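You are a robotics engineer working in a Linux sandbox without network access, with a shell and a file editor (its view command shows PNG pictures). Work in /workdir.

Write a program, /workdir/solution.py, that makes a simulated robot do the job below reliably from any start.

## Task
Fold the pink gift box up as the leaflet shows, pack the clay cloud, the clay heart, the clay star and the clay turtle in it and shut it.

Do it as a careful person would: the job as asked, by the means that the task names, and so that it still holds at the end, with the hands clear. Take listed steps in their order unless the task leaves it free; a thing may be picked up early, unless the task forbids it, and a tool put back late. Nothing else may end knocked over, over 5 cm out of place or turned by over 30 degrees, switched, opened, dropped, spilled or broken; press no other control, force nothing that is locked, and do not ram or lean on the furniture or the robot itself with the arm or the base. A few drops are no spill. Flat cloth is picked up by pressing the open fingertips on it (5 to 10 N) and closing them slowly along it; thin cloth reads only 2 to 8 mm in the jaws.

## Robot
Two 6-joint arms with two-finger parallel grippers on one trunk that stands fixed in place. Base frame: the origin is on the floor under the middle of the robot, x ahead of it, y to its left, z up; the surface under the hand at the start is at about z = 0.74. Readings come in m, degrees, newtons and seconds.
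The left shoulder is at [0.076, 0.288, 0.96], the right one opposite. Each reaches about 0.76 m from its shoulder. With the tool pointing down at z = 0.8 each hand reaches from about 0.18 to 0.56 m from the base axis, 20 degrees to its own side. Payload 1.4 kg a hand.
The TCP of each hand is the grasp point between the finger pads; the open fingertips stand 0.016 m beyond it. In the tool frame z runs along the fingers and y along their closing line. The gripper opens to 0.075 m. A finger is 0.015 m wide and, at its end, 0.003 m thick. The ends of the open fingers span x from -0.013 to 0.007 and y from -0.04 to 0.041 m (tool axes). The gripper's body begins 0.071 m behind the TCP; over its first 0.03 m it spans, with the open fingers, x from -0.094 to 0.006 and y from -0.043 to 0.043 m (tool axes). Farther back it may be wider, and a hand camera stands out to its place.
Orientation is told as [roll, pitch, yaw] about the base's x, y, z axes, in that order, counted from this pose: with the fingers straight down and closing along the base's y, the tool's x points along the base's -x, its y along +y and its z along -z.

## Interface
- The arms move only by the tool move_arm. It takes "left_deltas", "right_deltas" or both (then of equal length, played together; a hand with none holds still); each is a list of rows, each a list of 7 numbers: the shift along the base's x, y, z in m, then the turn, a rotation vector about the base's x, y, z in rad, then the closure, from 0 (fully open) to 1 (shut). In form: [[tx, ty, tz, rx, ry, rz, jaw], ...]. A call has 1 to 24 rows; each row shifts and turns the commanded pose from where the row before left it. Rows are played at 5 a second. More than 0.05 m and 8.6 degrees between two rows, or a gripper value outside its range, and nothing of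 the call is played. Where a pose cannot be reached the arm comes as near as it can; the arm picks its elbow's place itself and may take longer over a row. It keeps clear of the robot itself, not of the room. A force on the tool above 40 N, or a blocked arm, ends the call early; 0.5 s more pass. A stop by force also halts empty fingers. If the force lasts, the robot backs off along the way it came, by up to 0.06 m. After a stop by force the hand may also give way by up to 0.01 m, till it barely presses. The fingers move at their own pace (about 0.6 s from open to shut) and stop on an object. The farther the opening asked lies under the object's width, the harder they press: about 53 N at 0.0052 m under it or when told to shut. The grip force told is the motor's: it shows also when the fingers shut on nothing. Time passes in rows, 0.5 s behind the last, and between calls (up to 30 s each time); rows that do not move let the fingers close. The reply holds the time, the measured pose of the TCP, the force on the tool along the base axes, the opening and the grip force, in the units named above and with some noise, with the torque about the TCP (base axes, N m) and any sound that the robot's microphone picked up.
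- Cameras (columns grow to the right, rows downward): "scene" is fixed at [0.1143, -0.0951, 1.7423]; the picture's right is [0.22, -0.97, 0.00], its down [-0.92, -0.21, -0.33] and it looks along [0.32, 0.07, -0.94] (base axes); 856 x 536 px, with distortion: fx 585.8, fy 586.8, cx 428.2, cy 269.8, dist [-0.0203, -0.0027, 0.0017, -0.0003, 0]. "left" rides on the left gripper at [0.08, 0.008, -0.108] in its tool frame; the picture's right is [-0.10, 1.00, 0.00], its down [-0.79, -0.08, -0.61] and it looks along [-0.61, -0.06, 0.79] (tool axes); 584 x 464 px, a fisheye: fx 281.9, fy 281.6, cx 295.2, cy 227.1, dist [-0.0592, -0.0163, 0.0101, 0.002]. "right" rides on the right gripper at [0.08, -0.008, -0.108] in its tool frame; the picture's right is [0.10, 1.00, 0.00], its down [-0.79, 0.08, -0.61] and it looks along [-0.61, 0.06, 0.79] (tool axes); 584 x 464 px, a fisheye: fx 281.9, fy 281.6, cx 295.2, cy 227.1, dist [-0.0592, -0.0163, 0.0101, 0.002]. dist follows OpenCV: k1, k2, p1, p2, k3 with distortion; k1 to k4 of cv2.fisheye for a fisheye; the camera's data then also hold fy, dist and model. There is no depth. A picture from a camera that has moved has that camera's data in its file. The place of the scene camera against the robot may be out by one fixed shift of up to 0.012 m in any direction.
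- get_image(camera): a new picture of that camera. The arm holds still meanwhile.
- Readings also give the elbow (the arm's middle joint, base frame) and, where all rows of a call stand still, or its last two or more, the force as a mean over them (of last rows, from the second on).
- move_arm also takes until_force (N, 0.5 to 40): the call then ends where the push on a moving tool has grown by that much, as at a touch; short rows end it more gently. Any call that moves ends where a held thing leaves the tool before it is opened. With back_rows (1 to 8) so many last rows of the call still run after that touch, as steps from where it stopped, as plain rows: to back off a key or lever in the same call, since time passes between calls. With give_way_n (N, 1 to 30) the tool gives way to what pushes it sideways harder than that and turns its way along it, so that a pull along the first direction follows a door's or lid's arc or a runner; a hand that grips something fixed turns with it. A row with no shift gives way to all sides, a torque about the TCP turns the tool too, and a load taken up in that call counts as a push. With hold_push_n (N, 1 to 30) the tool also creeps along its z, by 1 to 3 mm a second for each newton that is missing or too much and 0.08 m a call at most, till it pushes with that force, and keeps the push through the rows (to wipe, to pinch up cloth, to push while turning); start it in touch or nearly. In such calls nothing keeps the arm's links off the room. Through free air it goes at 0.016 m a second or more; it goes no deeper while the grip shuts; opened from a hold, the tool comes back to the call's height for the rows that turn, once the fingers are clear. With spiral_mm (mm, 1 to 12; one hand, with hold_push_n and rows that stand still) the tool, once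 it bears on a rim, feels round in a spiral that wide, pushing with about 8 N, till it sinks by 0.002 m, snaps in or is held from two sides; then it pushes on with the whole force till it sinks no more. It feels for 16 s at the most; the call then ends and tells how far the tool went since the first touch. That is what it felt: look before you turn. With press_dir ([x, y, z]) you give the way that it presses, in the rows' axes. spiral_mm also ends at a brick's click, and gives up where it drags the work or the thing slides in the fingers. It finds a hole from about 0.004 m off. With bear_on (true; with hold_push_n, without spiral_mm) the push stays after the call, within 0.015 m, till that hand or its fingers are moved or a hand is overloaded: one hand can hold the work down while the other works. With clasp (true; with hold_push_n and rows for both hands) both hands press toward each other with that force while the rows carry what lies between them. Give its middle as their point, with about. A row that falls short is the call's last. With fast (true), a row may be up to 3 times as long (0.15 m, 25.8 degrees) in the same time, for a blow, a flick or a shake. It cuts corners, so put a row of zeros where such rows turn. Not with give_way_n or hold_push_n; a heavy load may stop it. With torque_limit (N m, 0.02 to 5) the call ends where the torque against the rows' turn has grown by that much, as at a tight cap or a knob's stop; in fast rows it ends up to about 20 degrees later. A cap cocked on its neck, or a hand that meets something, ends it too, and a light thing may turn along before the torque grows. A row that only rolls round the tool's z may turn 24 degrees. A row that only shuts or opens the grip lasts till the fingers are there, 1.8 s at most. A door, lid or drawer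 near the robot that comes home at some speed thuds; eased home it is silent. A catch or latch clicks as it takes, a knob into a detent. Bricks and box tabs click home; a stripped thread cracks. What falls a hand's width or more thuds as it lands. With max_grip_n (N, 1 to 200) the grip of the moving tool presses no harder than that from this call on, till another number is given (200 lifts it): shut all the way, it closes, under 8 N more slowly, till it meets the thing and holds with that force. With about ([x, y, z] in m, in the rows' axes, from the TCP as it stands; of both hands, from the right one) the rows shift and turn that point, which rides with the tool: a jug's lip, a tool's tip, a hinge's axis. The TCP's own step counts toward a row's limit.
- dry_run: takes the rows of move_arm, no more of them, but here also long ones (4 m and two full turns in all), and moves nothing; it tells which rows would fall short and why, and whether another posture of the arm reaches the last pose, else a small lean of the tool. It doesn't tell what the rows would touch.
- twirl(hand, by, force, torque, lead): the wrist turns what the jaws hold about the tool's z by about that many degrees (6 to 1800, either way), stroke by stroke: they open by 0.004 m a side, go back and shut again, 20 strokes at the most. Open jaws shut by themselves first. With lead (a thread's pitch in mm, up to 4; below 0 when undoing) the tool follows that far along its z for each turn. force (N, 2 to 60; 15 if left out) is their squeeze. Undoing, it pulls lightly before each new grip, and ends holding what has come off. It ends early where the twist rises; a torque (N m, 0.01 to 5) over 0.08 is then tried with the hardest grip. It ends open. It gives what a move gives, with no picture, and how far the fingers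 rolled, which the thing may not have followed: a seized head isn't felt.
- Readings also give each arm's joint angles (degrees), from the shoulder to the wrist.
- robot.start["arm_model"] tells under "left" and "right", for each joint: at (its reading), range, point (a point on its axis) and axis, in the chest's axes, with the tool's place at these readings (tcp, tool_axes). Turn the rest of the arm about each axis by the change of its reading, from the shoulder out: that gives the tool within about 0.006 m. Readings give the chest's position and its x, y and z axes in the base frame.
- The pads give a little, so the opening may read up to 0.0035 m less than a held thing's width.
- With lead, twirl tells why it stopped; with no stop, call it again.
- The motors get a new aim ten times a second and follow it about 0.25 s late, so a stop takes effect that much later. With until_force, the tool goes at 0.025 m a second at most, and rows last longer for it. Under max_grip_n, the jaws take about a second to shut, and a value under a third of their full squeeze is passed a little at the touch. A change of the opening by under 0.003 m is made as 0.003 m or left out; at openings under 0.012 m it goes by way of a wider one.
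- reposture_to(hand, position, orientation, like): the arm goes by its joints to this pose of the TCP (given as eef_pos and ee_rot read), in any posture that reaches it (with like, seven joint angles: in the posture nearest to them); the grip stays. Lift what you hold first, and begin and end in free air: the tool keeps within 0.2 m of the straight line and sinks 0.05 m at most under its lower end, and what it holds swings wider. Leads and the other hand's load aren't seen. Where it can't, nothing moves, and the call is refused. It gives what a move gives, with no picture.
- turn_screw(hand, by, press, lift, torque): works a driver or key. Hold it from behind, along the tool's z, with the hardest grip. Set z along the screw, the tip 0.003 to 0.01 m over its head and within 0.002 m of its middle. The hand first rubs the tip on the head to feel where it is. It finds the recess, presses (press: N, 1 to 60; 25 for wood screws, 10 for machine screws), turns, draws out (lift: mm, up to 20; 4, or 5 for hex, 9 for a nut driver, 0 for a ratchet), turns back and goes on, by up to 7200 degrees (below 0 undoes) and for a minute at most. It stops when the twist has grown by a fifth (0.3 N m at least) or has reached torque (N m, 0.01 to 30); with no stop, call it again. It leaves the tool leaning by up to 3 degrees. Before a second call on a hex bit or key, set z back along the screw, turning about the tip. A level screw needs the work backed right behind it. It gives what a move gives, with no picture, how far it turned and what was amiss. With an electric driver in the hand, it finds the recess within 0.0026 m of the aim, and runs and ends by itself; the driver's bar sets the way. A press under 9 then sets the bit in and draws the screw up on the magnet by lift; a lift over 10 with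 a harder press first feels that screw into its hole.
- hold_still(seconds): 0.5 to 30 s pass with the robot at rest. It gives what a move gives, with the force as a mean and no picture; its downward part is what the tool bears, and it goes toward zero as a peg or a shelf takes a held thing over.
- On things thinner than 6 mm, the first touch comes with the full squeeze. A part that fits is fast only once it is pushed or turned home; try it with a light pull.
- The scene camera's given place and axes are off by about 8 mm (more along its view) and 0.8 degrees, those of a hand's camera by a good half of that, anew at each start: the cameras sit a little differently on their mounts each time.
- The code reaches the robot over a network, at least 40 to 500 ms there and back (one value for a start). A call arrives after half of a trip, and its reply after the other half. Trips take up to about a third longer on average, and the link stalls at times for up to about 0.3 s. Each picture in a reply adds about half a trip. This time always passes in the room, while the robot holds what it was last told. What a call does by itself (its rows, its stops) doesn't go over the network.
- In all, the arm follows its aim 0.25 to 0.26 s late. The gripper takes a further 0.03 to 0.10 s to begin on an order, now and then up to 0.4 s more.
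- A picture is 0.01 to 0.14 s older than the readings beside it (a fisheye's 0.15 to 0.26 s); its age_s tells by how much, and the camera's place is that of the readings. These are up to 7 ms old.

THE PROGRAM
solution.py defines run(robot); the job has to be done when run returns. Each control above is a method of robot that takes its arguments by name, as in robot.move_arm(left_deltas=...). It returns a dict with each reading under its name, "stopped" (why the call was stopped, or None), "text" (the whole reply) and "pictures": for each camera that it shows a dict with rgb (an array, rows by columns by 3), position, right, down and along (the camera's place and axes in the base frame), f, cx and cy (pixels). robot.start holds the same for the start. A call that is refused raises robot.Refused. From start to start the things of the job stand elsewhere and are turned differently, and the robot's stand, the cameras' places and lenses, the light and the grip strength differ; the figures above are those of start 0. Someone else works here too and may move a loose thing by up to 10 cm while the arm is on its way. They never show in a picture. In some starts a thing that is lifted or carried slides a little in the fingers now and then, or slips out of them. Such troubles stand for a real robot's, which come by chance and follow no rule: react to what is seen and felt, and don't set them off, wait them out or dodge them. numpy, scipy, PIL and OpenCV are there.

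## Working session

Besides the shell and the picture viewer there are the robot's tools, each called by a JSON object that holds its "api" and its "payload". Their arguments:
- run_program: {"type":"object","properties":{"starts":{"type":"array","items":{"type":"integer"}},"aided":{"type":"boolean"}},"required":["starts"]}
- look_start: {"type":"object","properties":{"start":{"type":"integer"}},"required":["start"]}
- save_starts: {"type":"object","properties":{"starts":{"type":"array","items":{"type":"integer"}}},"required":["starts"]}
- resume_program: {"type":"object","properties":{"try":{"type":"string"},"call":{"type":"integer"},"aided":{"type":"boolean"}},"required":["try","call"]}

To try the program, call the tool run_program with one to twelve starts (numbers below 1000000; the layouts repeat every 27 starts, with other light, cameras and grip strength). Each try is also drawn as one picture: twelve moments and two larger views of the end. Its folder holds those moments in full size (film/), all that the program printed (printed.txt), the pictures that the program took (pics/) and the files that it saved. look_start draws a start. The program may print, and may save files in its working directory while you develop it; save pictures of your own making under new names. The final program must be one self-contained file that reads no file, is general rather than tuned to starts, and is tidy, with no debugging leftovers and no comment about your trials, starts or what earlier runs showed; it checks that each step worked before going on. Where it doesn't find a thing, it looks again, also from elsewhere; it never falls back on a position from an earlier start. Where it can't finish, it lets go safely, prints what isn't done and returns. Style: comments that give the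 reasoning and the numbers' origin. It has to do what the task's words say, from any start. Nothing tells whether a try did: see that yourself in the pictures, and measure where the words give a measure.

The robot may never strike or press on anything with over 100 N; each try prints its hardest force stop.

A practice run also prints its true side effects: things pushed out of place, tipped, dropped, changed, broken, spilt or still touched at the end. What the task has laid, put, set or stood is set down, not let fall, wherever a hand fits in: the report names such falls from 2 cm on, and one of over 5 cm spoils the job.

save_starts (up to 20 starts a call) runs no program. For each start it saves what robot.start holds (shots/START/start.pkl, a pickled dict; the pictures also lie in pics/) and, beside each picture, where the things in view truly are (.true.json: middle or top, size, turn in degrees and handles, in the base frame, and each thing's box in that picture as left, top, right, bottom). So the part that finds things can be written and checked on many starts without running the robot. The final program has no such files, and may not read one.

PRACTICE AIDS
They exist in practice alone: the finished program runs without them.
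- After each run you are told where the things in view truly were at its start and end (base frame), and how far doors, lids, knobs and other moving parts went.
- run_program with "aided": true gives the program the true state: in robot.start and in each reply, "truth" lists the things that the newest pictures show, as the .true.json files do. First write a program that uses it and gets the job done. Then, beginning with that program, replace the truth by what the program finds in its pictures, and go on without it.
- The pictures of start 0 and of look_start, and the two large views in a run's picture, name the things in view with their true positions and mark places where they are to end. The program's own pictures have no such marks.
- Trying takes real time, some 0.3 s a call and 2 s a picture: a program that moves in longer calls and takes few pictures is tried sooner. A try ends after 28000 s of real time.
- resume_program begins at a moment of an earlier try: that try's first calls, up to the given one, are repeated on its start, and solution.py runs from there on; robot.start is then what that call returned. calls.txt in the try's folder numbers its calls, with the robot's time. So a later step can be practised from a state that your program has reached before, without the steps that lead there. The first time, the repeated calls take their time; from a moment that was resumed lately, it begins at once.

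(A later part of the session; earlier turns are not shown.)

```bash
cd /workdir; cat src/c_arm.py; cat src/b_card.py
```

```text
# ---------------------------------------------------------------------------
# The arms
# ---------------------------------------------------------------------------
OPEN = 0.075
TIP = np.array([0.0, 0.0, 0.016])  # between the fingers' ends, in tool axes
GAINS = np.array([80, 80, 80, 10, 10, 10.0])  # N m per rad by which a joint yields
LAG = np.radians([0.3, 0.55, 0.55, 0.4, 0.42, 0.38])  # how far friction keeps a joint behind
STAND = (0.18, 0.93)  # the plate that the arms stand on ends at this x and lies under this z
# The parts of a hand that stick out most, as balls: camera, the body's corners, motor, wrist, fingertips.
BULK = np.array([(0.085, 0, -0.112, 0.022), *[(x, y, -0.086, 0.016) for x in (-0.08, -0.008) for y in (-0.028, 0.028)],
                 (-0.044, 0, -0.14, 0.034), (-0.044, 0, -0.185, 0.042), (0, 0, -0.02, 0.01)])


def hand_balls(opening, tool=np.eye(4)):
    """The gripper as balls (x, y, z, radius)."""
    balls = []
    for depth in (0.001, 0.012, 0.026, 0.042, 0.06, 0.076):
        # A finger is a pyramid: its back slants by 45 degrees, its outer face by 16.
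        radius = 0.0015 + 0.145 * depth
        for x in np.linspace(0.006 - radius, radius - 0.009 - depth, 2 + int(depth / 0.018)):
            balls += [(x, s * (opening / 2 + radius), TIP[2] - depth, radius) for s in (1, -1)]
    balls += [(x, y, -0.086, 0.016) for x in (-0.08, -0.056, -0.032, -0.008) for y in (-0.028, 0, 0.028)]
    balls += [(-0.044, 0, z, 0.034) for z in (-0.115, -0.14, -0.166)]  # the motor
    balls += [(x, 0, -0.115, 0.01) for x in (0, 0.02, 0.04, 0.06)] + [BULK[0]]  # the camera on its stalk
    return moved(np.array(balls), tool)


def moved(balls, frame):
    return np.column_stack([apply(frame, balls[:, :3]), balls[:, 3]])


def apart(balls, others):
    return (cdist(balls[:, :3], others[:, :3]) - balls[:, 3:] - others[:, 3]).min(initial=1)


def from_stand(points):
    return np.maximum(points[..., 0] - STAND[0], points[..., 2] - STAND[1])


def backed(tool, distance):
    return tool @ shift([0, 0, -distance])


class Aim:
    """A pose of the tool, the force that a point of it is to put on the world there, and the jaws' opening."""

    def __init__(self, tool, force=(0, 0, 0), point=TIP, opening=None):
        self.tool, self.force, self.point = tool, np.array(force, float), np.array(point, float)
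        self.opening = opening

    def toward(self, other, share):
        opening = None if other.opening is None else self.opening + share * (other.opening - self.opening)
        return Aim(between(self.tool, other.tool, share), self.force + share * (other.force - self.force),
                   other.point, opening)

    def within(self, frame):
        """This aim, which was given in the axes of a frame."""
        return Aim(frame @ self.tool, frame[:3, :3] @ self.force, self.point, self.opening)

    def pushing(self, force):
        return Aim(self.tool, force, self.point, self.opening)


class Arm:
    def __init__(self, name, start):
        self.name = name
        self.side = 1 if name == "left" else -1
        self.chain = Chain(start["arm_model"][name], np.array(start["chest position"]))
        self.offsets = np.zeros(6)  # true joints minus read joints
        self.trim = np.zeros(6)  # what the command needs besides, as learnt from the readings
        self.note(start)
        self.mount = inverse(self.reading) @ View(start["pictures"][name]).frame
        self.wanted_opening = OPEN
        self.restart(self.reading)
        self.doubts = []

    def note(self, reply):
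        angles = Rotation.from_euler("xyz", reply[self.name + "_ee_rot"], degrees=True)
        self.reading = pose(angles.as_matrix() @ TOOL_DOWN, reply[self.name + "_eef_pos"])
        self.joints = self.chain.solve(self.reading)[0]
        self.opening = reply[self.name + "_opening"]

    def restart(self, command):
        """After a stop, the next rows count from about this pose."""
        self.command = command
        self.goal = self.loaded = self.joints
        self.way = np.zeros(6)
        self.force, self.point = np.zeros(3), TIP
        self.doubts = [1, 1, 1 / 2, 1 / 3]

    def rebase(self):
        """In free air the tool is where it was sent. That shows it if the robot has cut rows short unnoticed."""
        miss = gap(self.chain.forward(self.goal)[0], self.reading)
        if norm(miss * [1, 1, 1, 0.2, 0.2, 0.2]) > 0.011:
            self.doubts = [1, 1 / 2, 1 / 3]
        if self.doubts:
            miss *= self.doubts.pop(0)
            self.command = pose(turn(miss[3:]) @ self.command[:3, :3], self.command[:3, 3] + miss[:3])

    @property
    def tool(self):
        return self.chain.forward(self.joints + self.offsets)[0]

    @property
    def aim(self):
        return Aim(self.chain.forward(self.goal + self.offsets)[0], self.force, self.point, self.wanted_opening)

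    def solve(self, tool):
        """True joints for a pose, and the degrees to spare; the robot limits the joints as it reads them."""
        joints, spare = self.chain.solve(tool)
        read = joints - self.offsets
        room = np.minimum(np.minimum(joints, read) - self.chain.low, self.chain.high - np.maximum(joints, read))
        return joints, np.minimum(spare, np.degrees(room.min(-1)))

    def spare(self, tool):
        return self.solve(tool)[1]

    def bearing(self, aim):
        """The joints to ask for: beyond the aim by what they yield under its force."""
        joints = self.chain.solve(aim.tool)[0]
        return joints - self.offsets + self.chain.jacobian(joints, apply(aim.tool, aim.point)) @ aim.force / GAINS

    def command_for(self, aim):
        """The pose to ask for next. It is ahead by what the joints' friction takes."""
        self.goal, self.force, self.point = self.chain.solve(aim.tool)[0] - self.offsets, aim.force, aim.point
        if aim.opening is not None:
            self.wanted_opening = aim.opening
        loaded = self.bearing(aim)
        self.way = np.clip(self.way + (loaded - self.loaded) / np.radians(0.25), -1, 1)
        self.loaded = loaded
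        return self.chain.forward(np.clip(loaded + self.trim + LAG * self.way, self.chain.low, self.chain.high))[0]

    def balls(self, joints=None, hand=None):
        """The whole arm as balls, at these true joints or where it was sent."""
        tool, (shoulder, elbow, wrist, centre), _ = self.chain.forward(
            self.goal + self.offsets if joints is None else joints)
        links = np.vstack([np.linspace(shoulder, elbow, 5)[2:], np.linspace(elbow, wrist, 6)[1:],
                           (wrist + centre) / 2])
        return np.vstack([moved(hand_balls(self.wanted_opening) if hand is None else hand, tool),
                          np.column_stack([links, np.full(len(links), 0.042)])])


def route(arm, end, clearance, margin=0.02):
    """Joint waypoints to the end; near its ends a route may be as tight as they are."""
    chain, start = arm.chain, arm.goal + arm.offsets
    ends = [(joints, clearance(joints)) for joints in (start, end)]
    levers = np.array([0.45, 0.45, 0.4, 0.25, 0.2, 0.12])  # m of the hand's way for each rad

    def length(*path):
        return norm(np.diff(path, axis=0) * levers).sum()

    def free(a, b):
        count = int(length(a, b) / 0.012) + 1
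        for share in sorted(np.arange(1, count + 1) / count, key=lambda share: abs(share - 0.5)):
            joints = a + share * (b - a)
            if clearance(joints) < min(margin, *(tight - 0.002 + 0.15 * length(joints, q) for q, tight in ends)):
                return False
        return True

    def exits(joints):
        """The pose itself, and places straight back from it or above it that can be had freely."""
        tool = chain.forward(joints)[0]
        found = [[joints]]
        for way in (UP, -tool[:3, 2]):
            path = [joints]
            for distance in (0.02, 0.05, 0.09, 0.14):
                farther, spare = arm.solve(shift(way * distance) @ tool)
                if spare < 3 or not free(path[-1], farther):
                    break
                path = path + [farther]
                found.append(path)
        return found

    outs, ins = exits(start), [path[::-1] for path in exits(end)]
    for out, back in sorted(itertools.product(outs, ins), key=lambda pair: length(*pair[0], *pair[1])):
        if free(out[-1], back[0]):
            return out + back
    # Else trees grow from both ends till they meet.
    chance = np.random.default_rng(0)
    for attempt in range(500):
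        out, back = outs[chance.integers(len(outs))], ins[chance.integers(len(ins))]
        via = out[-1] + chance.random() * (back[0] - out[-1]) + chance.normal(size=6) * (0.03 + attempt / 6000) / levers
        if (via < chain.low).any() or (via > chain.high).any() or arm.spare(chain.forward(via)[0]) < 5 \
                or clearance(via) < margin:
            continue
        out, back = min(outs, key=lambda path: length(path[-1], via)), min(ins, key=lambda path: length(via, path[0]))
        there, onward = free(out[-1], via), free(via, back[0])
        outs += [out + [via]] * there
        ins += [[via] + back] * onward
        if there and onward:
            path, shorter = out + [via] + back, [start]
            while len(path) > 1:
                path = path[next((n for n in range(len(path) - 1, 1, -1) if free(path[0], path[n])), 1):]
                shorter.append(path[0])
            return shorter
    if margin > 0.006:
        return route(arm, end, clearance, margin / 2)
    raise Trouble(f"no free way for the {arm.name} arm")


class Rig:
    """Both arms, moved by aims in the true base frame."""

    def __init__(self, robot):
        self.robot = robot
        self.left, self.right = self.arms = Arm("left", robot.start), Arm("right", robot.start)
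        self.heard = ""

    def other(self, arm):
        return self.right if arm is self.left else self.left

    def move(self, paths, step=0.012, rest=0, **options):
        """Takes each arm through its aims, in step with the other; step is the way per row in m."""
        paths = {arm: aims if isinstance(aims, list) else [aims] for arm, aims in paths.items()}
        for arm, aims in paths.items():
            if arm.spare(np.array([aim.tool for aim in aims])).min() < -3:
                raise Trouble(f"the {arm.name} hand cannot reach that far")
        rows = {arm: [] for arm in paths}
        for number in range(max(map(len, paths.values()))):
            legs = {arm: (arm.aim, aims[min(number, len(aims) - 1)]) for arm, aims in paths.items()}
            count = 1 + int(max(max(norm(gap(a.tool, b.tool) * [1, 1, 1, 0.15, 0.15, 0.15]) / step,
                                    norm(b.force - a.force) / 8) for a, b in legs.values()))
            for share in np.arange(1, count + 1) / count:
                self.add_rows(rows, {arm: arm.command_for(a.toward(b, share)) for arm, (a, b) in legs.items()})
        for _ in range(rest):
            self.add_rows(rows, {arm: arm.command for arm in paths})
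        self.play(rows, options)

    @staticmethod
    def add_rows(rows, commands):
        """Rows are kept as pairs of the pose that they start from and their seven numbers."""
        deltas = {arm: gap(arm.command, command) for arm, command in commands.items()}
        # A row may be 0.05 m and 0.15 rad long.
        count = 1 + int(max(max(norm(d[:3]) / 0.049, norm(d[3:]) / 0.148) for d in deltas.values()))
        for arm, delta in deltas.items():
            row = [*map(float, delta / count), float(np.clip(1 - arm.wanted_opening / OPEN, 0, 1))]
            rows[arm] += [(between(arm.command, commands[arm], n / count), row) for n in range(count)]
            arm.command = commands[arm]

    def play(self, rows, options):
        total = len(next(iter(rows.values())))
        size = -(-total // -(-total // 24))
        for first in range(0, total, size):
            try:
                reply = self.robot.move_arm(
                    **{arm.name + "_deltas": [row for _, row in rows[arm][first:first + size]] for arm in rows}, **options)
                why, played = reply["stopped"] or next((key for key in reply if "out of reach" in key), None), first + size
            except self.robot.Refused as refusal:
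                reply, why, played = self.robot.hold_still(seconds=0.5), str(refusal), first
            self.note(reply)
            if why:
                for arm in self.arms if reply["stopped"] else rows:
                    arm.restart(arm.reading if reply["stopped"] else rows[arm][played][0] if played < total else arm.command)
                raise Trouble(why)

    def note(self, reply):
        self.heard += reply.get("heard") or ""
        for arm in self.arms:
            arm.note(reply)

    def wait(self, seconds):
        self.note(self.robot.hold_still(seconds=seconds))

    def settle(self, arm, within=0.0015):
        """In free air: brings the fingertips nearer to their aim than friction left them."""
        for _ in range(3):
            if norm(apply(arm.tool, TIP) - apply(arm.aim.tool, TIP)) < within:
                return
            miss = np.clip(arm.goal - arm.joints, -0.02, 0.02)
            way = np.where(np.abs(miss) > np.radians(0.15), np.sign(miss), arm.way)
            # A joint that turns back gets only part of what friction may take, so that it does not overshoot.
            arm.way, arm.trim = way, np.clip(arm.trim + miss - 0.5 * LAG * (way - arm.way), -0.03, 0.03)
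            self.move({arm: arm.aim}, rest=1)

    def jaws(self, arm, opening, **options):
        arm.wanted_opening = opening
        self.move({arm: arm.aim}, rest=3, **options)

    def steer(self, arm, aim, force, most=8.0):
        """Takes a fingertip to its aim against a load, by pushing harder while it lags; gives the force it took."""
        for _ in range(3):
            try:
                self.move({arm: aim.pushing(force)}, step=0.008)
            except Trouble as trouble:
                # Card that slides between the fingers counts for the robot as a lost load.
                if "left the tool" not in str(trouble):
                    raise
            place = apply(aim.tool, aim.point)
            miss = place - apply(arm.tool, aim.point)
            if norm(miss) < 0.002:
                break
            levers = arm.chain.jacobian(arm.joints + arm.offsets, place)
            force = force + 0.7 * np.linalg.solve(levers.T / GAINS @ levers, miss)
            force *= min(1, most / norm(force))
        return force


# ---------------------------------------------------------------------------
# The card. Its own axes: origin on the table under the middle of the box's
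# floor, x toward the lid, y to the left, z up. The cut is given in mm, as
# measured on rectified pictures of the flat blank.
# ---------------------------------------------------------------------------
TABLE = 0.74
CARD = 0.0028  # thickness


def mirrored(half):
    return half + [(x, -y) for x, y in half[::-1]]


def cut():
    """Each panel: parent, the middle of its crease, the way it lies from there, outline."""
    panels = {
        "floor": (None, (0, 0), (1, 0), mirrored([(81.5, 76.5), (-81.5, 76.5)])),
        "front": ("floor", (-81.5, 0), (-1, 0), mirrored([(-81.5, 77.7), (-132.5, 77.7)])),
        "rim": ("front", (-132.5, 0), (-1, 0), mirrored([(-132.5, 73.5), (-139.5, 73.5)])),
        "inner": ("rim", (-139.5, 0), (-1, 0), mirrored(
            [(-139.5, 73.5), (-187.8, 70.5), (-187.8, 59), (-190.6, 57.5), (-190.6, 25.5), (-187.8, 24)])),
        "back": ("floor", (81.5, 0), (1, 0), mirrored([(132.5, 77.7), (81.5, 77.7)])),
        "lid": ("back", (132.5, 0), (1, 0), mirrored([(286, 73), (132.5, 73)])),
        "flap": ("lid", (286, 0), (1, 0), mirrored([(329.5, 56), (286, 67)])),
    }
    for name, s in (("left", 1), ("right", -1)):
        def side(outline):
            return [(x, s * y) for x, y in outline][::s]
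        panels[name + " side"] = ("floor", (0, s * 76.5), (0, s), side(
            [(79, 76.5), (79, 127.8), (-79, 127.8), (-79, 76.5)]))
        panels[name + " front ear"] = (name + " side", (-78, s * 102.5), (-1, 0), side(
            [(-79, 79), (-79, 126), (-118, 126), (-137.5, 116), (-137.5, 79)]))
        panels[name + " back ear"] = (name + " side", (78, s * 102.5), (1, 0), side(
            [(136.5, 80), (136.5, 116), (117, 126), (79, 126), (79, 80)]))
        panels[name + " wing"] = ("lid", (209, s * 71.8), (0, s), side(
            [(278.8, 73), (263.7, 115.2), (187, 115), (172, 109), (158, 100), (145, 88), (139, 73)]))
    return panels


class Panel:
    def __init__(self, parent, crease, outward, outline):
        self.parent = parent
        self.crease = np.array([crease[0] / 1000, crease[1] / 1000, CARD / 2])
        self.outward = np.array([*outward, 0.0])
        self.axis = np.cross(self.outward, UP)  # a positive angle folds the panel up
        # Crease axes: x outward, y along the crease, z to the box's inside.
        self.axes = pose(np.column_stack([self.outward, -self.axis, UP]), self.crease)
        self.outline = np.array(outline) / 1000  # anticlockwise
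        # The convex hull as eight half planes (normal, offset); some come twice.
        hull = cv2.convexHull(self.outline.astype("float32"))[:, 0].astype(float)
        normals = unit((np.roll(hull, -1, 0) - hull)[:, ::-1] * [1, -1])
        self.bounds = np.resize(np.column_stack([normals, dot(normals, hull)]), (8, 3))
        rim = np.vstack([np.linspace(a, b, 1 + int(norm(b - a) / 0.03), endpoint=False)
                         for a, b in zip(hull, np.roll(hull, -1, 0))])
        self.rim = np.column_stack([rim, np.zeros(len(rim))])

    def holds(self, points):
        """Which of these points of the flat blank lie on this panel."""
        x, y = points[..., 0, None], points[..., 1, None]
        (ax, ay), (bx, by) = self.outline.T, np.roll(self.outline, -1, 0).T
        crossed = ((ay > y) != (by > y)) & (x < ax + (y - ay) * (bx - ax) / (by - ay + 1e-12))
        return crossed.sum(-1) % 2 == 1


PANELS = {name: Panel(*data) for name, data in cut().items()}
NAMES = list(PANELS)
FOLDS = NAMES[1:]
BOUNDS = np.array([panel.bounds.T for panel in PANELS.values()])


def outlines():
    """Points along the cut edges and creases: panel number, place, outward normal, and whether it is a cut edge."""
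    found = []
    for number, panel in enumerate(PANELS.values()):
        for a, b in zip(panel.outline, np.roll(panel.outline, -1, 0)):
            count, normal = round(norm(b - a) / 0.007), unit([b[1] - a[1], a[0] - b[0]])
            for point in np.linspace(a, b, 2 * count + 1)[1::2]:
                is_cut = not any(other.holds(point + 0.0008 * normal) for other in PANELS.values())
                if is_cut or panel.parent and PANELS[panel.parent].holds(point + 0.0008 * normal):
                    found.append((number, [*point, 0], [*normal, 0], is_cut))
    return map(np.array, zip(*found))


EDGE_PANEL, EDGE_POINT, EDGE_NORMAL, EDGE_CUT = outlines()


def place_at(x, y, heading):
    return pose(about(UP, heading), np.stack(np.broadcast_arrays(x, y, TABLE), -1))


def flat_place(frame):
    return np.array([*frame[:2, 3], np.degrees(np.arctan2(frame[1, 0], frame[0, 0]))])


def kept(deepest):
    """The angle at which a crease rests after it was held for some seconds at this angle.

    Measured: it is elastic for 13 degrees, and springs back by half a degree more for each degree it keeps.
    """
    return max(0.0, (deepest - 13) / 1.52)


class Card:
    """The floor's pose and every crease's angle in degrees."""

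    def __init__(self, frame, angles=None):
        self.frame = frame
        self.angles = dict.fromkeys(FOLDS, 0.0) | (angles or {})
        self.frames = {"floor": frame}  # for each panel, from the flat blank to where it now is
        for name in FOLDS:
            panel = PANELS[name]
            self.frames[name] = self.frames[panel.parent] @ hinge(panel.crease, panel.axis, self.angles[name])
        self.onto = np.array(list(self.frames.values()))
        self.into = inverse(self.onto)

    def bent(self, angles):
        return Card(self.frame, self.angles | angles)

    def at(self, frame):
        return Card(frame, self.angles)

    def toward(self, other, share):
        return Card(between(self.frame, other.frame, share),
                    {name: angle + share * (other.angles[name] - angle) for name, angle in self.angles.items()})

    def axes(self, name):
        """The crease axes of a panel as they have turned with it."""
        return self.frames[name] @ PANELS[name].axes

    def rims(self):
        return np.vstack([apply(self.frames[name], panel.rim) for name, panel in PANELS.items()])

    def clearance(self, balls, ignore=()):
        """How far these balls (x, y, z, radius) are from the card."""
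        heeded = [name not in ignore for name in NAMES]
        local = apply(self.into[heeded], balls[:, :3])
        beside = (local[..., :2] @ BOUNDS[heeded, :2] - BOUNDS[heeded, 2:]).max(-1, initial=0)
        over = np.maximum(np.abs(local[..., 2] - CARD / 2) - CARD / 2, 0)
        return (np.hypot(beside, over) - balls[:, 3]).min(initial=1)

    def ranges(self, eye, points):
        """For the rays from the eye to these points: at what share of the way they first meet the card."""
        start, ends = apply(self.into, eye)[:, None], apply(self.into, points)
        shares = (CARD / 2 - start[..., 2]) / (ends[..., 2] - start[..., 2] + 1e-12)
        met = start[..., :2] + shares[..., None] * (ends - start)[..., :2]
        inside = (met @ BOUNDS[:, :2] - BOUNDS[:, 2:]).max(-1) < 0.001
        return np.where(inside & (shares > 0), shares, np.inf).min(0)
```

```bash
cd /workdir; cat src/g_job.py; cat dev/x_log.py
```

```text
# ---------------------------------------------------------------------------
# The figures, and the job as a whole
# ---------------------------------------------------------------------------
FIGURES = ("cloud", "heart", "star", "turtle")
YAWS = np.arange(0, 360, 15)
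LOAD = [(0, 0, 0.004, 0.015)]  # a figure between the fingers, as a ball
# How far a hand may lean to get at a far figure, and how far short of its middle it may take it.
REACHES = [(lean, 0) for lean in (0, 12, 24, 33, 41, 48, 55)] + [(48, 0.006), (55, 0.006), (55, 0.012)]
FIGURE_GRIP = 12
WALLS = np.array([0.07, 0.072])  # half the room inside the box


def grasps(places, yaws, lean):
    """Poses that have the middle of the pads at a figure's flanks, and the fingers' lowest corner on the table."""
    sin, cos = sincos(yaws)
    behind = np.interp(lean, [0, 54], [0.011, -0.002]) * np.column_stack([cos, sin, 0 * sin])
    # From 50 degrees on the camera would lie lower than the fingertips.
    corners = (places - behind) * [1, 1, 0] + (TABLE + np.interp(lean, [49, 55], [0, 0.007])) * UP
    return upright(corners, yaws, lean) @ shift([-0.006, 0, 0])


def raised(tool, height):
    """A hand that leans far is near the end of its reach, so it also draws back as it rises."""
    level = tool[..., :3, 2] * [1, 1, 0]
    return shift(height * (UP - level * np.interp(norm(level), [0.45, 0.7], [0, 0.7])[..., None])) @ tool


class Packer(Folder):
    def best_pose(self, arm, name, tools, opening, costs):
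        """Of these poses at the table, the best one, and its score."""
        margins = np.min([self.margin(arm, raised(tools, height)) for height in (0.01, 0.07)]
                         + [(arm.spare(tools) + 2) / 15], 0)
        hand, figures, best = hand_balls(opening), self.figure_balls(name), (-np.inf, None)
        other = self.other(arm)
        parked = other.balls(other.solve(parking(other))[0])
        for index in np.argsort(np.where(margins > 0, costs - margins, np.inf))[:200]:
            if margins[index] <= 0 or margins[index] - costs[index] <= best[0]:
                break
            balls = arm.balls(arm.solve(tools[index])[0], hand)
            margin = min(margins[index], apart(balls, figures) / 0.008 + 0.5, apart(balls, parked) / 0.04 - 1.5,
                         (self.from_room(balls[:, :3]) - balls[:, 3]).min() / 0.02,
                         self.card.clearance(balls[balls[:, 2] - balls[:, 3] > TABLE + 0.012]) / 0.009)
            if margin > 0 and margin - costs[index] > best[0]:
                best = margin - costs[index], tools[index]
        return best

    def plan_carry(self, name, spots, costs, arms):
        """A hand, a grasp, and where it sets the figure down; it leans alike both times, so the figure lands flat."""
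        figure, plans = self.figures[name], []
        awkward = np.array([figure.awkwardness(yaw) for yaw in YAWS])
        places, yaws = np.repeat(spots, len(YAWS[::2]), 0), np.tile(YAWS[::2], len(spots))
        for arm, (lean, short) in itertools.product(arms, REACHES):
            turns = np.abs((YAWS - np.degrees(np.arctan2(*-arm.tool[1::-1, 0])) + 180) % 360 - 180) / 900
            tools = grasps(figure.place - short * unit(figure.place - arm.chain.foot - figure.place[2] * UP), YAWS, lean)
            first, grasp = self.best_pose(arm, name, tools, 0.07,
                                          awkward + turns + self.fickle * self.chance.random(len(YAWS)))
            if grasp is not None:
                second, down = self.best_pose(arm, name, grasps(places, yaws, lean), 0.048,
                                              np.repeat(costs, len(YAWS[::2])))
                if down is not None:
                    plans.append((first + second - lean / 50 - short / 0.01, arm, grasp, down))
        if not plans:
            raise Trouble(f"no way to carry the {name}")
        return max(plans, key=lambda plan: plan[0])[1:]

    def carry(self, name, targets):
        """Takes a figure to the best of the spots that targets() gives with their costs."""
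        def over(tool):
            """The camera is to see the figure from above, also when the hand leans."""
            return raised(tool, np.interp(tool[2, 2], [-1, -0.6], [0.05, 0.095]))

        arm, grasp, down = self.plan_carry(name, *targets(), self.arms)
        self.park(self.other(arm))
        for _ in range(4):
            self.travel(arm, over(grasp), 0.07)
            self.figures[name].spread = 0.05
            if name not in self.look(arm, strict=False):
                raise Trouble(f"the {name} is not where it was seen")
            arm, grasp, down = self.plan_carry(name, *targets(), [arm])
            if norm(gap(over(grasp), arm.tool) * [1, 1, 1, 0.03, 0.03, 0.03]) < 0.03:
                break
        self.move({arm: Aim(raised(grasp, 0.022))}, rest=1)
        self.settle(arm, 0.002)
        self.touch_down(arm, grasp)
        self.taken.add(name)
        try:
            self.jaws(arm, 0, max_grip_n=FIGURE_GRIP)
            self.wait(0.7)
            self.check_figure(arm, name)
            self.move({arm: Aim(raised(grasp, 0.03))})
            self.check_figure(arm, name)
            inside = self.in_box(down[:3, 3])
            self.travel(arm, raised(down, 0.07 if inside else 0.03), load=LOAD)
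            self.check_figure(arm, name)
            self.settle(arm, 0.003)
            self.touch_down(arm, shift(CARD * inside * UP) @ down)
            self.jaws(arm, min(OPEN, arm.opening + 0.014))
        finally:
            self.taken.discard(name)
            self.figures[name].place[:2], self.figures[name].spread = apply(arm.tool, TIP)[:2], 0.05
        self.move({arm: [Aim(raised(down, 0.025)), Aim(over(down))]})
        self.look(arm, strict=False)

    def touch_down(self, arm, tool):
        """The figures are domes, and are held only at their very foot; so the fingertips feel for the table."""
        self.move({arm: [Aim(raised(tool, 0.008)), Aim(tool), Aim(tool, -3 * UP)]}, step=0.008, rest=2)
        self.move({arm: Aim(shift(min(0, arm.tool[2, 3] - tool[2, 3]) * UP) @ tool)})

    @staticmethod
    def check_figure(arm, name):
        if not 0.012 < arm.opening < 0.06:
            raise Trouble(f"the {name} is not in the {arm.name} hand")

    def in_box(self, place):
        return self.locked and (np.abs(apply(inverse(self.card.frame), place)[:2]) < WALLS).all()

    def put_aside(self, name):
        """The card needs the whole middle of the table. A hand takes the figure as far to the left as it can."""
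        def targets():
            spots = np.array(list(itertools.product(np.arange(0.24, 0.5, 0.025), np.arange(
                self.left_end, self.figures[name].place[1] + 0.03, -0.025), [TABLE + FIGURE_HEIGHT / 2]))).reshape(-1, 3)
            others = cdist(spots, self.figure_balls(name)[:, :3]).min(1, initial=1)
            card = np.array([self.card.clearance(np.array([[*spot, 0]])) for spot in spots])
            spots = spots[(others > 0.07) & (card > 0.045) & (self.from_room(spots) > 0.055)]
            if not len(spots):
                raise Trouble(f"no free place for the {name}")
            # Short of the left end, any place will do from which the left hand can take it on.
            onward = 4 * np.maximum(0, norm((spots - self.left.chain.foot)[:, :2]) - 0.42)
            there = spots[:, 1] > self.aside + 0.02
            return spots, np.where(there, 3 * (self.left_end - spots[:, 1]), 0.65 + onward) + spots[:, 0]

        self.carry(name, targets)

    def pack(self, name):
        shape = self.shape()
        corners = np.array([(x, y, FIGURE_HEIGHT / 2) for x in (-0.028, 0.03) for y in (-0.031, 0.031)])
        if not any(self.in_box(figure.place) for figure in self.figures.values()):
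            arm = self.arms[int(self.figures[name].place[1] < 0)]
            ways = [Way(arm, upright(np.array([[0, -0.03, 0.01], [0, 0.03, 0.01], [0, 0, 0.09]]), yaw, lean), [shape] * 3,
                        0.045, ["floor"]) for yaw in range(0, 360, 30) for lean in (0, 12)]
            self.bring(self.choose(ways, slides=self.any_slides()))
        self.let_go()

        def targets():
            spots = np.array([corner + [x, y, 0] for corner in corners for x in (-0.007, 0, 0.007) for y in (-0.007, 0, 0.007)])
            spots = apply(self.card.frame, spots)
            others = cdist(spots, self.figure_balls(name)[:, :3]).min(1, initial=1)
            # The corners far from the hand are filled first, and well out, so that room is left for the rest.
            costs = 2 * (spots - self.card.frame[:3, 3]) @ unit(self.figures[name].place - self.card.frame[:3, 3]) \
                - 12 * norm((spots - self.card.frame[:3, 3])[:, :2]) + 40 * np.maximum(0, 0.055 - others)
            return spots[others > 0.04], costs[others > 0.04]

        self.carry(name, targets)


class Job(Packer):
    def __init__(self, robot):
        super().__init__(robot)
        self.left_end = None  # as far to the left as the table is known to go

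    def views(self, arm):
        """Poses from which a hand sees the table from several sides, and then whatever stands at its back."""
        s = arm.side
        return [upright([0.4, 0.12 * s, 0.93], 0, 20), upright([0.38, 0.13 * s, 0.85], -65 * s, 20),
                upright([0.4, 0.08 * s, 0.86], 0, 35, 90 * s), upright([0.4, 0.05 * s, 0.86], -20 * s, 0),
                upright([0.42, 0.08 * s, 0.98], 12 * s, 52), upright([0.42, 0.3 * s, 0.98], -8 * s, 52)]

    def survey(self):
        """Finds blank, figures and leaflet. The blank's known cut also shows how the arms' readings err."""
        self.park(*self.arms)
        pictures = [self.picture(None)]
        for arm in self.arms:
            for tool in self.views(arm):
                self.travel(arm, tool, OPEN)
                pictures.append(self.picture(arm))
            self.park(arm)
            self.mount_camera(arm, [picture for picture in pictures if picture.arm is arm])
        self.find_blank(pictures[:2] + pictures[7:] + pictures[2:7])
        for picture in pictures:
            self.spot_figures(picture)
        self.bounds(self.find_leaflet(pictures))

    def bounds(self, printed):
        """Room and table go at least as far to the left as the things on it, and the leaflet's print."""
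        seen = [figure.place[1] + 0.06 for figure in self.figures.values()]
        room = max(*seen, *printed[:, 1], self.card.rims()[:, 1].max() + 0.03)
        self.wall, self.left_end = max(self.wall, room), min(0.41, room - 0.06)
        self.aside = min(0.27, self.left_end - 0.09)

    def look_round(self):
        """After trouble: the card from the scene's camera and from both hands, and the figures anew."""
        self.park(*self.arms)
        for figure in self.figures.values():
            figure.spread = 0.05
        self.look(None, strict=False, far=0.24, turned=177)
        for arm in self.arms:
            for lean, yaw in ((25, -45), (10, -20), (20, 0)):
                place = np.clip(self.card.frame[:3, 3] + [-0.03, 0.09 * arm.side, 0.2], [0.3, -0.25, 0], [0.46, 0.2, 1])
                with contextlib.suppress(Trouble):
                    self.travel(arm, upright(place, yaw * arm.side, lean), OPEN)
                    self.look(arm, far=0.24, turned=177)
                    break
            self.park(arm)

    def withdraw(self):
        """Takes the load off both hands, lowers the card or a figure to what is under it, and lets everything go."""
        holder, self.holder = self.holder, None
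        for arm in sorted(self.arms, key=lambda arm: bool(holder) and arm is holder.arm):
            with contextlib.suppress(Trouble):
                self.move({arm: Aim(arm.tool, opening=arm.wanted_opening)})
                if holder and arm is holder.arm:
                    self.move({arm: Aim(self.card.frames[holder.wall] @ holder.grip)})
                elif arm.wanted_opening == 0 and arm.opening > 0.016:
                    self.move({arm: Aim(shift((TABLE - apply(arm.tool, TIP)[2]) * UP) @ arm.tool)}, until_force=8)
            with contextlib.suppress(Trouble):
                if apply(arm.tool, TIP)[2] < TABLE + 0.07 or self.card and self.card.clearance(arm.balls()) < 0.012:
                    self.open_and_leave(arm)
                arm.rebase()

    def next_step(self):
        """What the card and the figures call for next, in the leaflet's order: its name, the deed, and its creases."""
        if self.card is None:
            return "finding the things", self.survey, []
        angles = self.card.angles
        if not self.taken and len(self.figures) < len(FIGURES):
            return "finding the figures", self.look_round, []
        if max(angles.values()) < 10:
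            for name in sorted(self.figures, key=lambda name: -self.figures[name].place[1]):
                if self.figures[name].place[1] < self.aside:
                    return f"putting the {name} aside", lambda: self.put_aside(name), []
        if not self.locked:
            low, high = sorted(SIDES, key=angles.get)
            if angles[high] < 45:
                return "raising the first side", self.first_side, SIDES
            if angles[low] < 68:
                name = low if angles[high] >= 68 else high
                return f"raising the {name}", lambda: self.side(name), SIDES
            ears = [name for name in FOLDS if name.endswith("ear") and angles[name] < (77 if "back" in name else 66)]
            if ears:
                return f"folding {len(ears)} ears", lambda: self.ears(ears), ears
            if angles["front"] < 20:
                return "raising the front", self.raise_front, ["front"]
            return "rolling the front over", self.front, ["front", "rim", "inner"]
        if not self.taken:
            if angles["back"] < 30:
                return "raising the back", self.back, ["back"]
            for name, least, top in (("left wing", 72, 143), ("right wing", 72, 143), ("flap", 76, 152)):
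                if angles[name] < least:
                    return f"bending the {name}", lambda: self.lid_flap(name, top), [name]
            for name in sorted(self.figures, key=lambda name: self.figures[name].place[1]):
                if not self.in_box(self.figures[name].place):
                    return f"packing the {name}", lambda: self.pack(name), []
            self.taken = set(FIGURES)
        if angles["back"] + angles["lid"] < 172:
            return "shutting the lid", self.shut, ["back", "lid"]
        return None

    def work(self):
        """Does the job; gives the step that could not be done, if any."""
        tries = collections.Counter()
        while step := self.next_step():
            name, deed, creases = step
            if tries[name] == 5:
                return name
            self.fickle = 0.12 * tries[name]
            tries[name] += 1
            try:
                deed()
            except Trouble as trouble:
                print(f"Trouble in {name}: {trouble}")
                self.withdraw()
                if self.card:
                    self.believe(self.card, 0.02, creases, 30)
                    with contextlib.suppress(Trouble):
                        self.look_round()
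        return None


def run(robot):
    job = Job(robot)
    undone = job.work()
    job.withdraw()
    with contextlib.suppress(Trouble):
        job.park(*job.arms)
    print(f"Not done: {undone}, and what follows it." if undone else "The box is folded, packed and shut.")


# ---- development logging ----
import pickle, builtins, os, traceback, time
np.set_printoptions(suppress=True,linewidth=200,precision=3)
GUARD=globals().get('GUARD',True); LOG=globals().get('LOG','log.txt'); STOP=globals().get('STOP',None); RESUME=globals().get('RESUME',None); SAVE=globals().get('SAVE','')
def log(*a): builtins.print(*a,file=open(LOG,'a'))
def print(*a):
    log(*a)
    if LOG=='log.txt': builtins.print(' '.join(map(str,a))[:130])
TRUE_={'front wall':'front','wall top':'rim','inner wall':'inner','back wall':'back','lid flap':'flap','left lid wing':'left wing','right lid wing':'right wing'}
def short(k): return ''.join(w[0] for w in k.split()) if ' ' in k else k
def parse(T):
    out={'angles':{},'figs':{}}
    for t in T or ():
        n=t['name']
        if n=='pink gift box': out['place']=np.array([*t['centre'][:2],(t['yaw']+270)%360-180]); out['tilt']=t['tilt']
        elif n.startswith('clay'): out['figs'][n[5:]]=np.array(t['centre'])
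        elif 'now' in t: out['angles'][TRUE_.get(n[14:],n[14:])]=t['now']
    return out
class Counted:
    def __init__(s,robot,n=0): s.r=robot; s.n=n; s.start=robot.start; s.Refused=robot.Refused; s.clock=0; s.truth=None; s.moves=[]; s.job=None
    def __getattr__(s,k):
        def f(**kw):
            s.n+=1; r=getattr(s.r,k)(**kw); s.clock=r.get('clock',s.clock)
            if k=='get_image': s.truth=r.get('truth'); s.pic={a:b for a,b in r['pictures'][kw['camera']].items() if a!='rgb' or SAVE}
            elif k!='dry_run':
                ex={a:b for a,b in r.items() if not a.startswith(('left_','right_','chest','left joints','right joints')) and a not in('text','clock','truth','pictures','stops so far') and not a.startswith(('stopped in','head pan','hardest press')) and b}
                if ex: log('   !!',s.n,str(ex)[:300])
                fr=[f.name for f in traceback.extract_stack()[:-1] if f.name not in('play','move','work','run','<lambda>','f','<module>')][-3:]
                s.moves.append(dict(n=s.n,clock=s.clock,by=fr,r={a:b for a,b in r.items() if a.startswith(('left_','right_'))},card=s.job.card and (s.job.card.frame,s.job.card.angles),aim={a.name:(a.aim.tool,a.force,a.point,a.wanted_opening,a.offsets) for a in s.job.arms}))
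            return r
        return f
LOOKS=[]
_picture=Sight.picture
def picture(s,arm,pic=None):
    p=_picture(s,arm,pic); r=s.robot; p.truth=parse(r.truth)
    p.entry=dict(n=r.n,cam=arm.name if arm else 'scene',pic=r.pic,truth=p.truth,arms={a.name:(a.joints,a.goal,a.offsets,a.mount,a.opening,a.wanted_opening) for a in s.arms}); LOOKS.append(p.entry); return p
Sight.picture=picture
def errors(s,T):
    d=flat_place(s.card.frame)-T.get('place',flat_place(s.card.frame)); d[2]=(d[2]+180)%360-180
    return d,{k:s.card.angles[k]-v for k,v in T['angles'].items()}
_fit=Sight.fit; FITS=[]
def fit(s,*a): FITS.append(_fit(s,*a)); return FITS[-1]
Sight.fit=fit
_study=Sight.study
def study(s,p,**k):
    p.entry['prior']=(s.state.copy(),s.covariance.copy()); p.entry['held']=bool(s.holder); FITS.clear(); t=time.time(); ok=_study(s,p,**k); T=p.truth; d,da=errors(s,T); p.entry['post']=s.state.copy(); f=max(FITS,key=lambda f:f.score)
    log('   look',s.robot.n,p.entry['cam'][0],'ok' if ok else 'BAD','%d/%d'%(f.right,f.wrong),*(['x%d'%len(FITS)] if len(FITS)>1 else []),(d*[1e3,1e3,1]).round().astype(int),*(['tilt',T['tilt']] if T.get('tilt',0)>1 else []),' '.join('%s=%.0f%+.0f'%(short(k),T['angles'][k],v) for k,v in da.items() if abs(v)>3.5))
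    if GUARD and 'place' in T and T['tilt']<4 and (not ok or norm(d[:2])>.016 or abs(d[2])>5 or max(map(abs,da.values()),default=0)>15):
        log('   GUARD'); s.state,s.covariance=p.entry['prior']; s.state,s.covariance=s.reset(PLACE,T['place']*[1,1,np.pi/180],[.004,.004,.015])
        for k,v in T['angles'].items(): s.state,s.covariance=s.reset([3+FOLDS.index(k)],np.radians(v),.02)
        f=_fit(s,p,s.state,s.covariance); log('   refit %d/%d'%(f.right,f.wrong))
        if f.wrong<.4*f.right: s.state,s.covariance=f.state,f.covariance
        s.card=s.card_of(s.state,True); ok=True
        for a in s.arms: a.offsets=s.state[ERRORS[a.name]][:12].reshape(2,6).sum(0)
    return ok
Sight.study=study
_choose=Worker.choose
def choose(s,*a,**k):
    t=time.time(); p=_choose(s,*a,**k); w,h=p.way,p.helper
    log('   plan',getattr(w,'name',''),w.arm.name,flat_place(p.frame).round(2),'score %.2f'%p.score,h and (h.wall,round(h.cost,2)),'%.1fs'%(time.time()-t)); return p
Worker.choose=choose
_allows=Worker.robot_allows
def allows(s,*a):
    ok=_allows(s,*a)
    if not ok: log('   refused by dry run')
    return ok
Worker.robot_allows=allows
def peek(s,arm,tag):
    s.robot.get_image(camera=arm.name if arm else 'scene'); T=parse(s.robot.truth); LOOKS.append(dict(n=s.robot.n,cam=arm.name if arm else 'scene',pic=s.robot.pic,truth=T,arms={a.name:(a.joints,a.goal,a.offsets,a.mount,a.opening,a.wanted_opening) for a in s.arms}))
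    d,da=errors(s,T); log('   peek',s.robot.n,tag,(d*[1e3,1e3,1]).round().astype(int),'tilt',T.get('tilt'),' '.join('%s=%.0f'%(short(k),v) for k,v in T['angles'].items() if abs(v)>3))
if globals().get('PEEK'):
    def wrap(cls,name,when):
        f=getattr(cls,name)
        def g(s,*a,**k):
            if name=='wait':
                f(s,*a,**k)
                if a[0]>=DWELL: peek(s,s.holder and s.other(s.holder.arm) if 'crease' in [x.name for x in traceback.extract_stack()] else s.holder and s.holder.arm,'dwell')
                return
            peek(s,a[0],name); return f(s,*a,**k)
        setattr(cls,name,g)
    wrap(Worker,'clamp',0); wrap(Rig,'wait',1)
_rebase=Arm.rebase
def rebase(s):
    miss=gap(s.chain.forward(s.goal)[0],s.reading)
    if norm(miss*[1,1,1,.2,.2,.2])>.008: log('   rebase',JOB.robot.n,s.name,(miss[:3]*1e3).round(),np.degrees(miss[3:]).round(1))
    _rebase(s)
Arm.rebase=rebase
_withdraw=Job.withdraw; TROUBLES=[]
def withdraw(s):
    e=sys.exc_info()
    if e[2]: TROUBLES.append(1); log('   at',s.robot.n,[(f.name,f.lineno) for f in traceback.extract_tb(e[2])[1:]])
    _withdraw(s)
Job.withdraw=withdraw
import sys
_next=Job.next_step
def dump(s): pickle.dump(dict(looks=LOOKS,moves=s.robot.moves),open(SAVE+'log.pkl','wb'))
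def next_step(s):
    step=_next(s); r=s.robot; T=parse(r.truth)
    if s.card:
        log('  state',flat_place(s.card.frame).round(3),' '.join('%s=%.0f'%(short(k),a) for k,a in s.card.angles.items() if abs(a)>3))
        if step and ('aside' in step[0] or 'pack' in step[0] or 'first' in step[0]):
            for e in LOOKS: T['figs'].update(e['truth']['figs'])
            log('  figs',' '.join('%s %s%s'%(k,(f.place[:2]*1e3).round().astype(int),((f.place-T['figs'].get(k,f.place))[:2]*1e3).round().astype(int)) for k,f in s.figures.items()))
        if len(LOOKS)==13 and not RESUME: log('  survey',(errors(s,LOOKS[0]['truth'])[0]*[1e3,1e3,1]).round(),'leaflet',s.leaflet and (np.array([s.leaflet[1][0],[s.leaflet[1][0,0],s.leaflet[1][1,1]]])@s.leaflet[0]).ravel().round(2),'left_end %.2f'%s.left_end,[np.degrees(a.offsets).round(1).tolist() for a in s.arms])
    log('STEP',r.n,'t=%.0f'%r.clock,step and step[0]); dump(s)
    s.robot=None; pickle.dump(s,open(SAVE+'job%d.pkl'%r.n,'wb')) if not SAVE else None; s.robot=r
    if STOP and step and STOP(s,r,step[0]): print('DEV STOP before',step[0]); raise SystemExit_
    return step
Job.next_step=next_step
class Loader(pickle.Unpickler):
    def find_class(s,m,n): return globals()[n] if n in('Job','Arm','Chain','Card','Figure','Way','Stance') else super().find_class(m,n)
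def _reduce(s):
    return dict.fromkeys,([],),None
class Saver(pickle.Pickler):
    def persistent_id(s,o): return o.__name__ if isinstance(o,type) and o.__name__ in('Job','Arm','Chain','Card','Figure','Way','Stance') else None
Loader.persistent_load=lambda s,n: globals()[n]
_dump=pickle.dump
class pickle_:
    load=staticmethod(lambda f: Loader(f).load()); dump=staticmethod(lambda o,f: Saver(f).dump(o))
pickle=pickle_
_init=Job.__init__
def init(s,robot):
    global RESUME
    if isinstance(RESUME,list):
        def dist(c):
            L=[m for m in pickle.load(open('/workdir/runs/%s/log.pkl'%c[0],'rb'))['moves'] if m['n']<=c[1]][-1]
            return abs(L['clock']-robot.start['clock'])/100+sum(norm(np.subtract(L['r'][k],robot.start[k])) for k in('left_eef_pos','right_eef_pos'))*10
        RESUME=min(RESUME,key=dist); log('resumed',RESUME)
    if RESUME:
        s.__dict__.update(pickle.load(open('/workdir/runs/%s/job%d.pkl'%RESUME,'rb')).__dict__); s.robot=Counted(robot,RESUME[1])
        s.fickle=0
        for a in s.arms: a.doubts=[1,1/2,1/3]
    else: _init(s,Counted(robot))
    s.robot.job=s; globals()['JOB']=s
Job.__init__=init
_run=run
class SystemExit_(Exception): pass
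def run(robot):
    try: _run(robot)
    except SystemExit_: pass
    except Exception: print(traceback.format_exc()[-1200:])
    dump(JOB)
```

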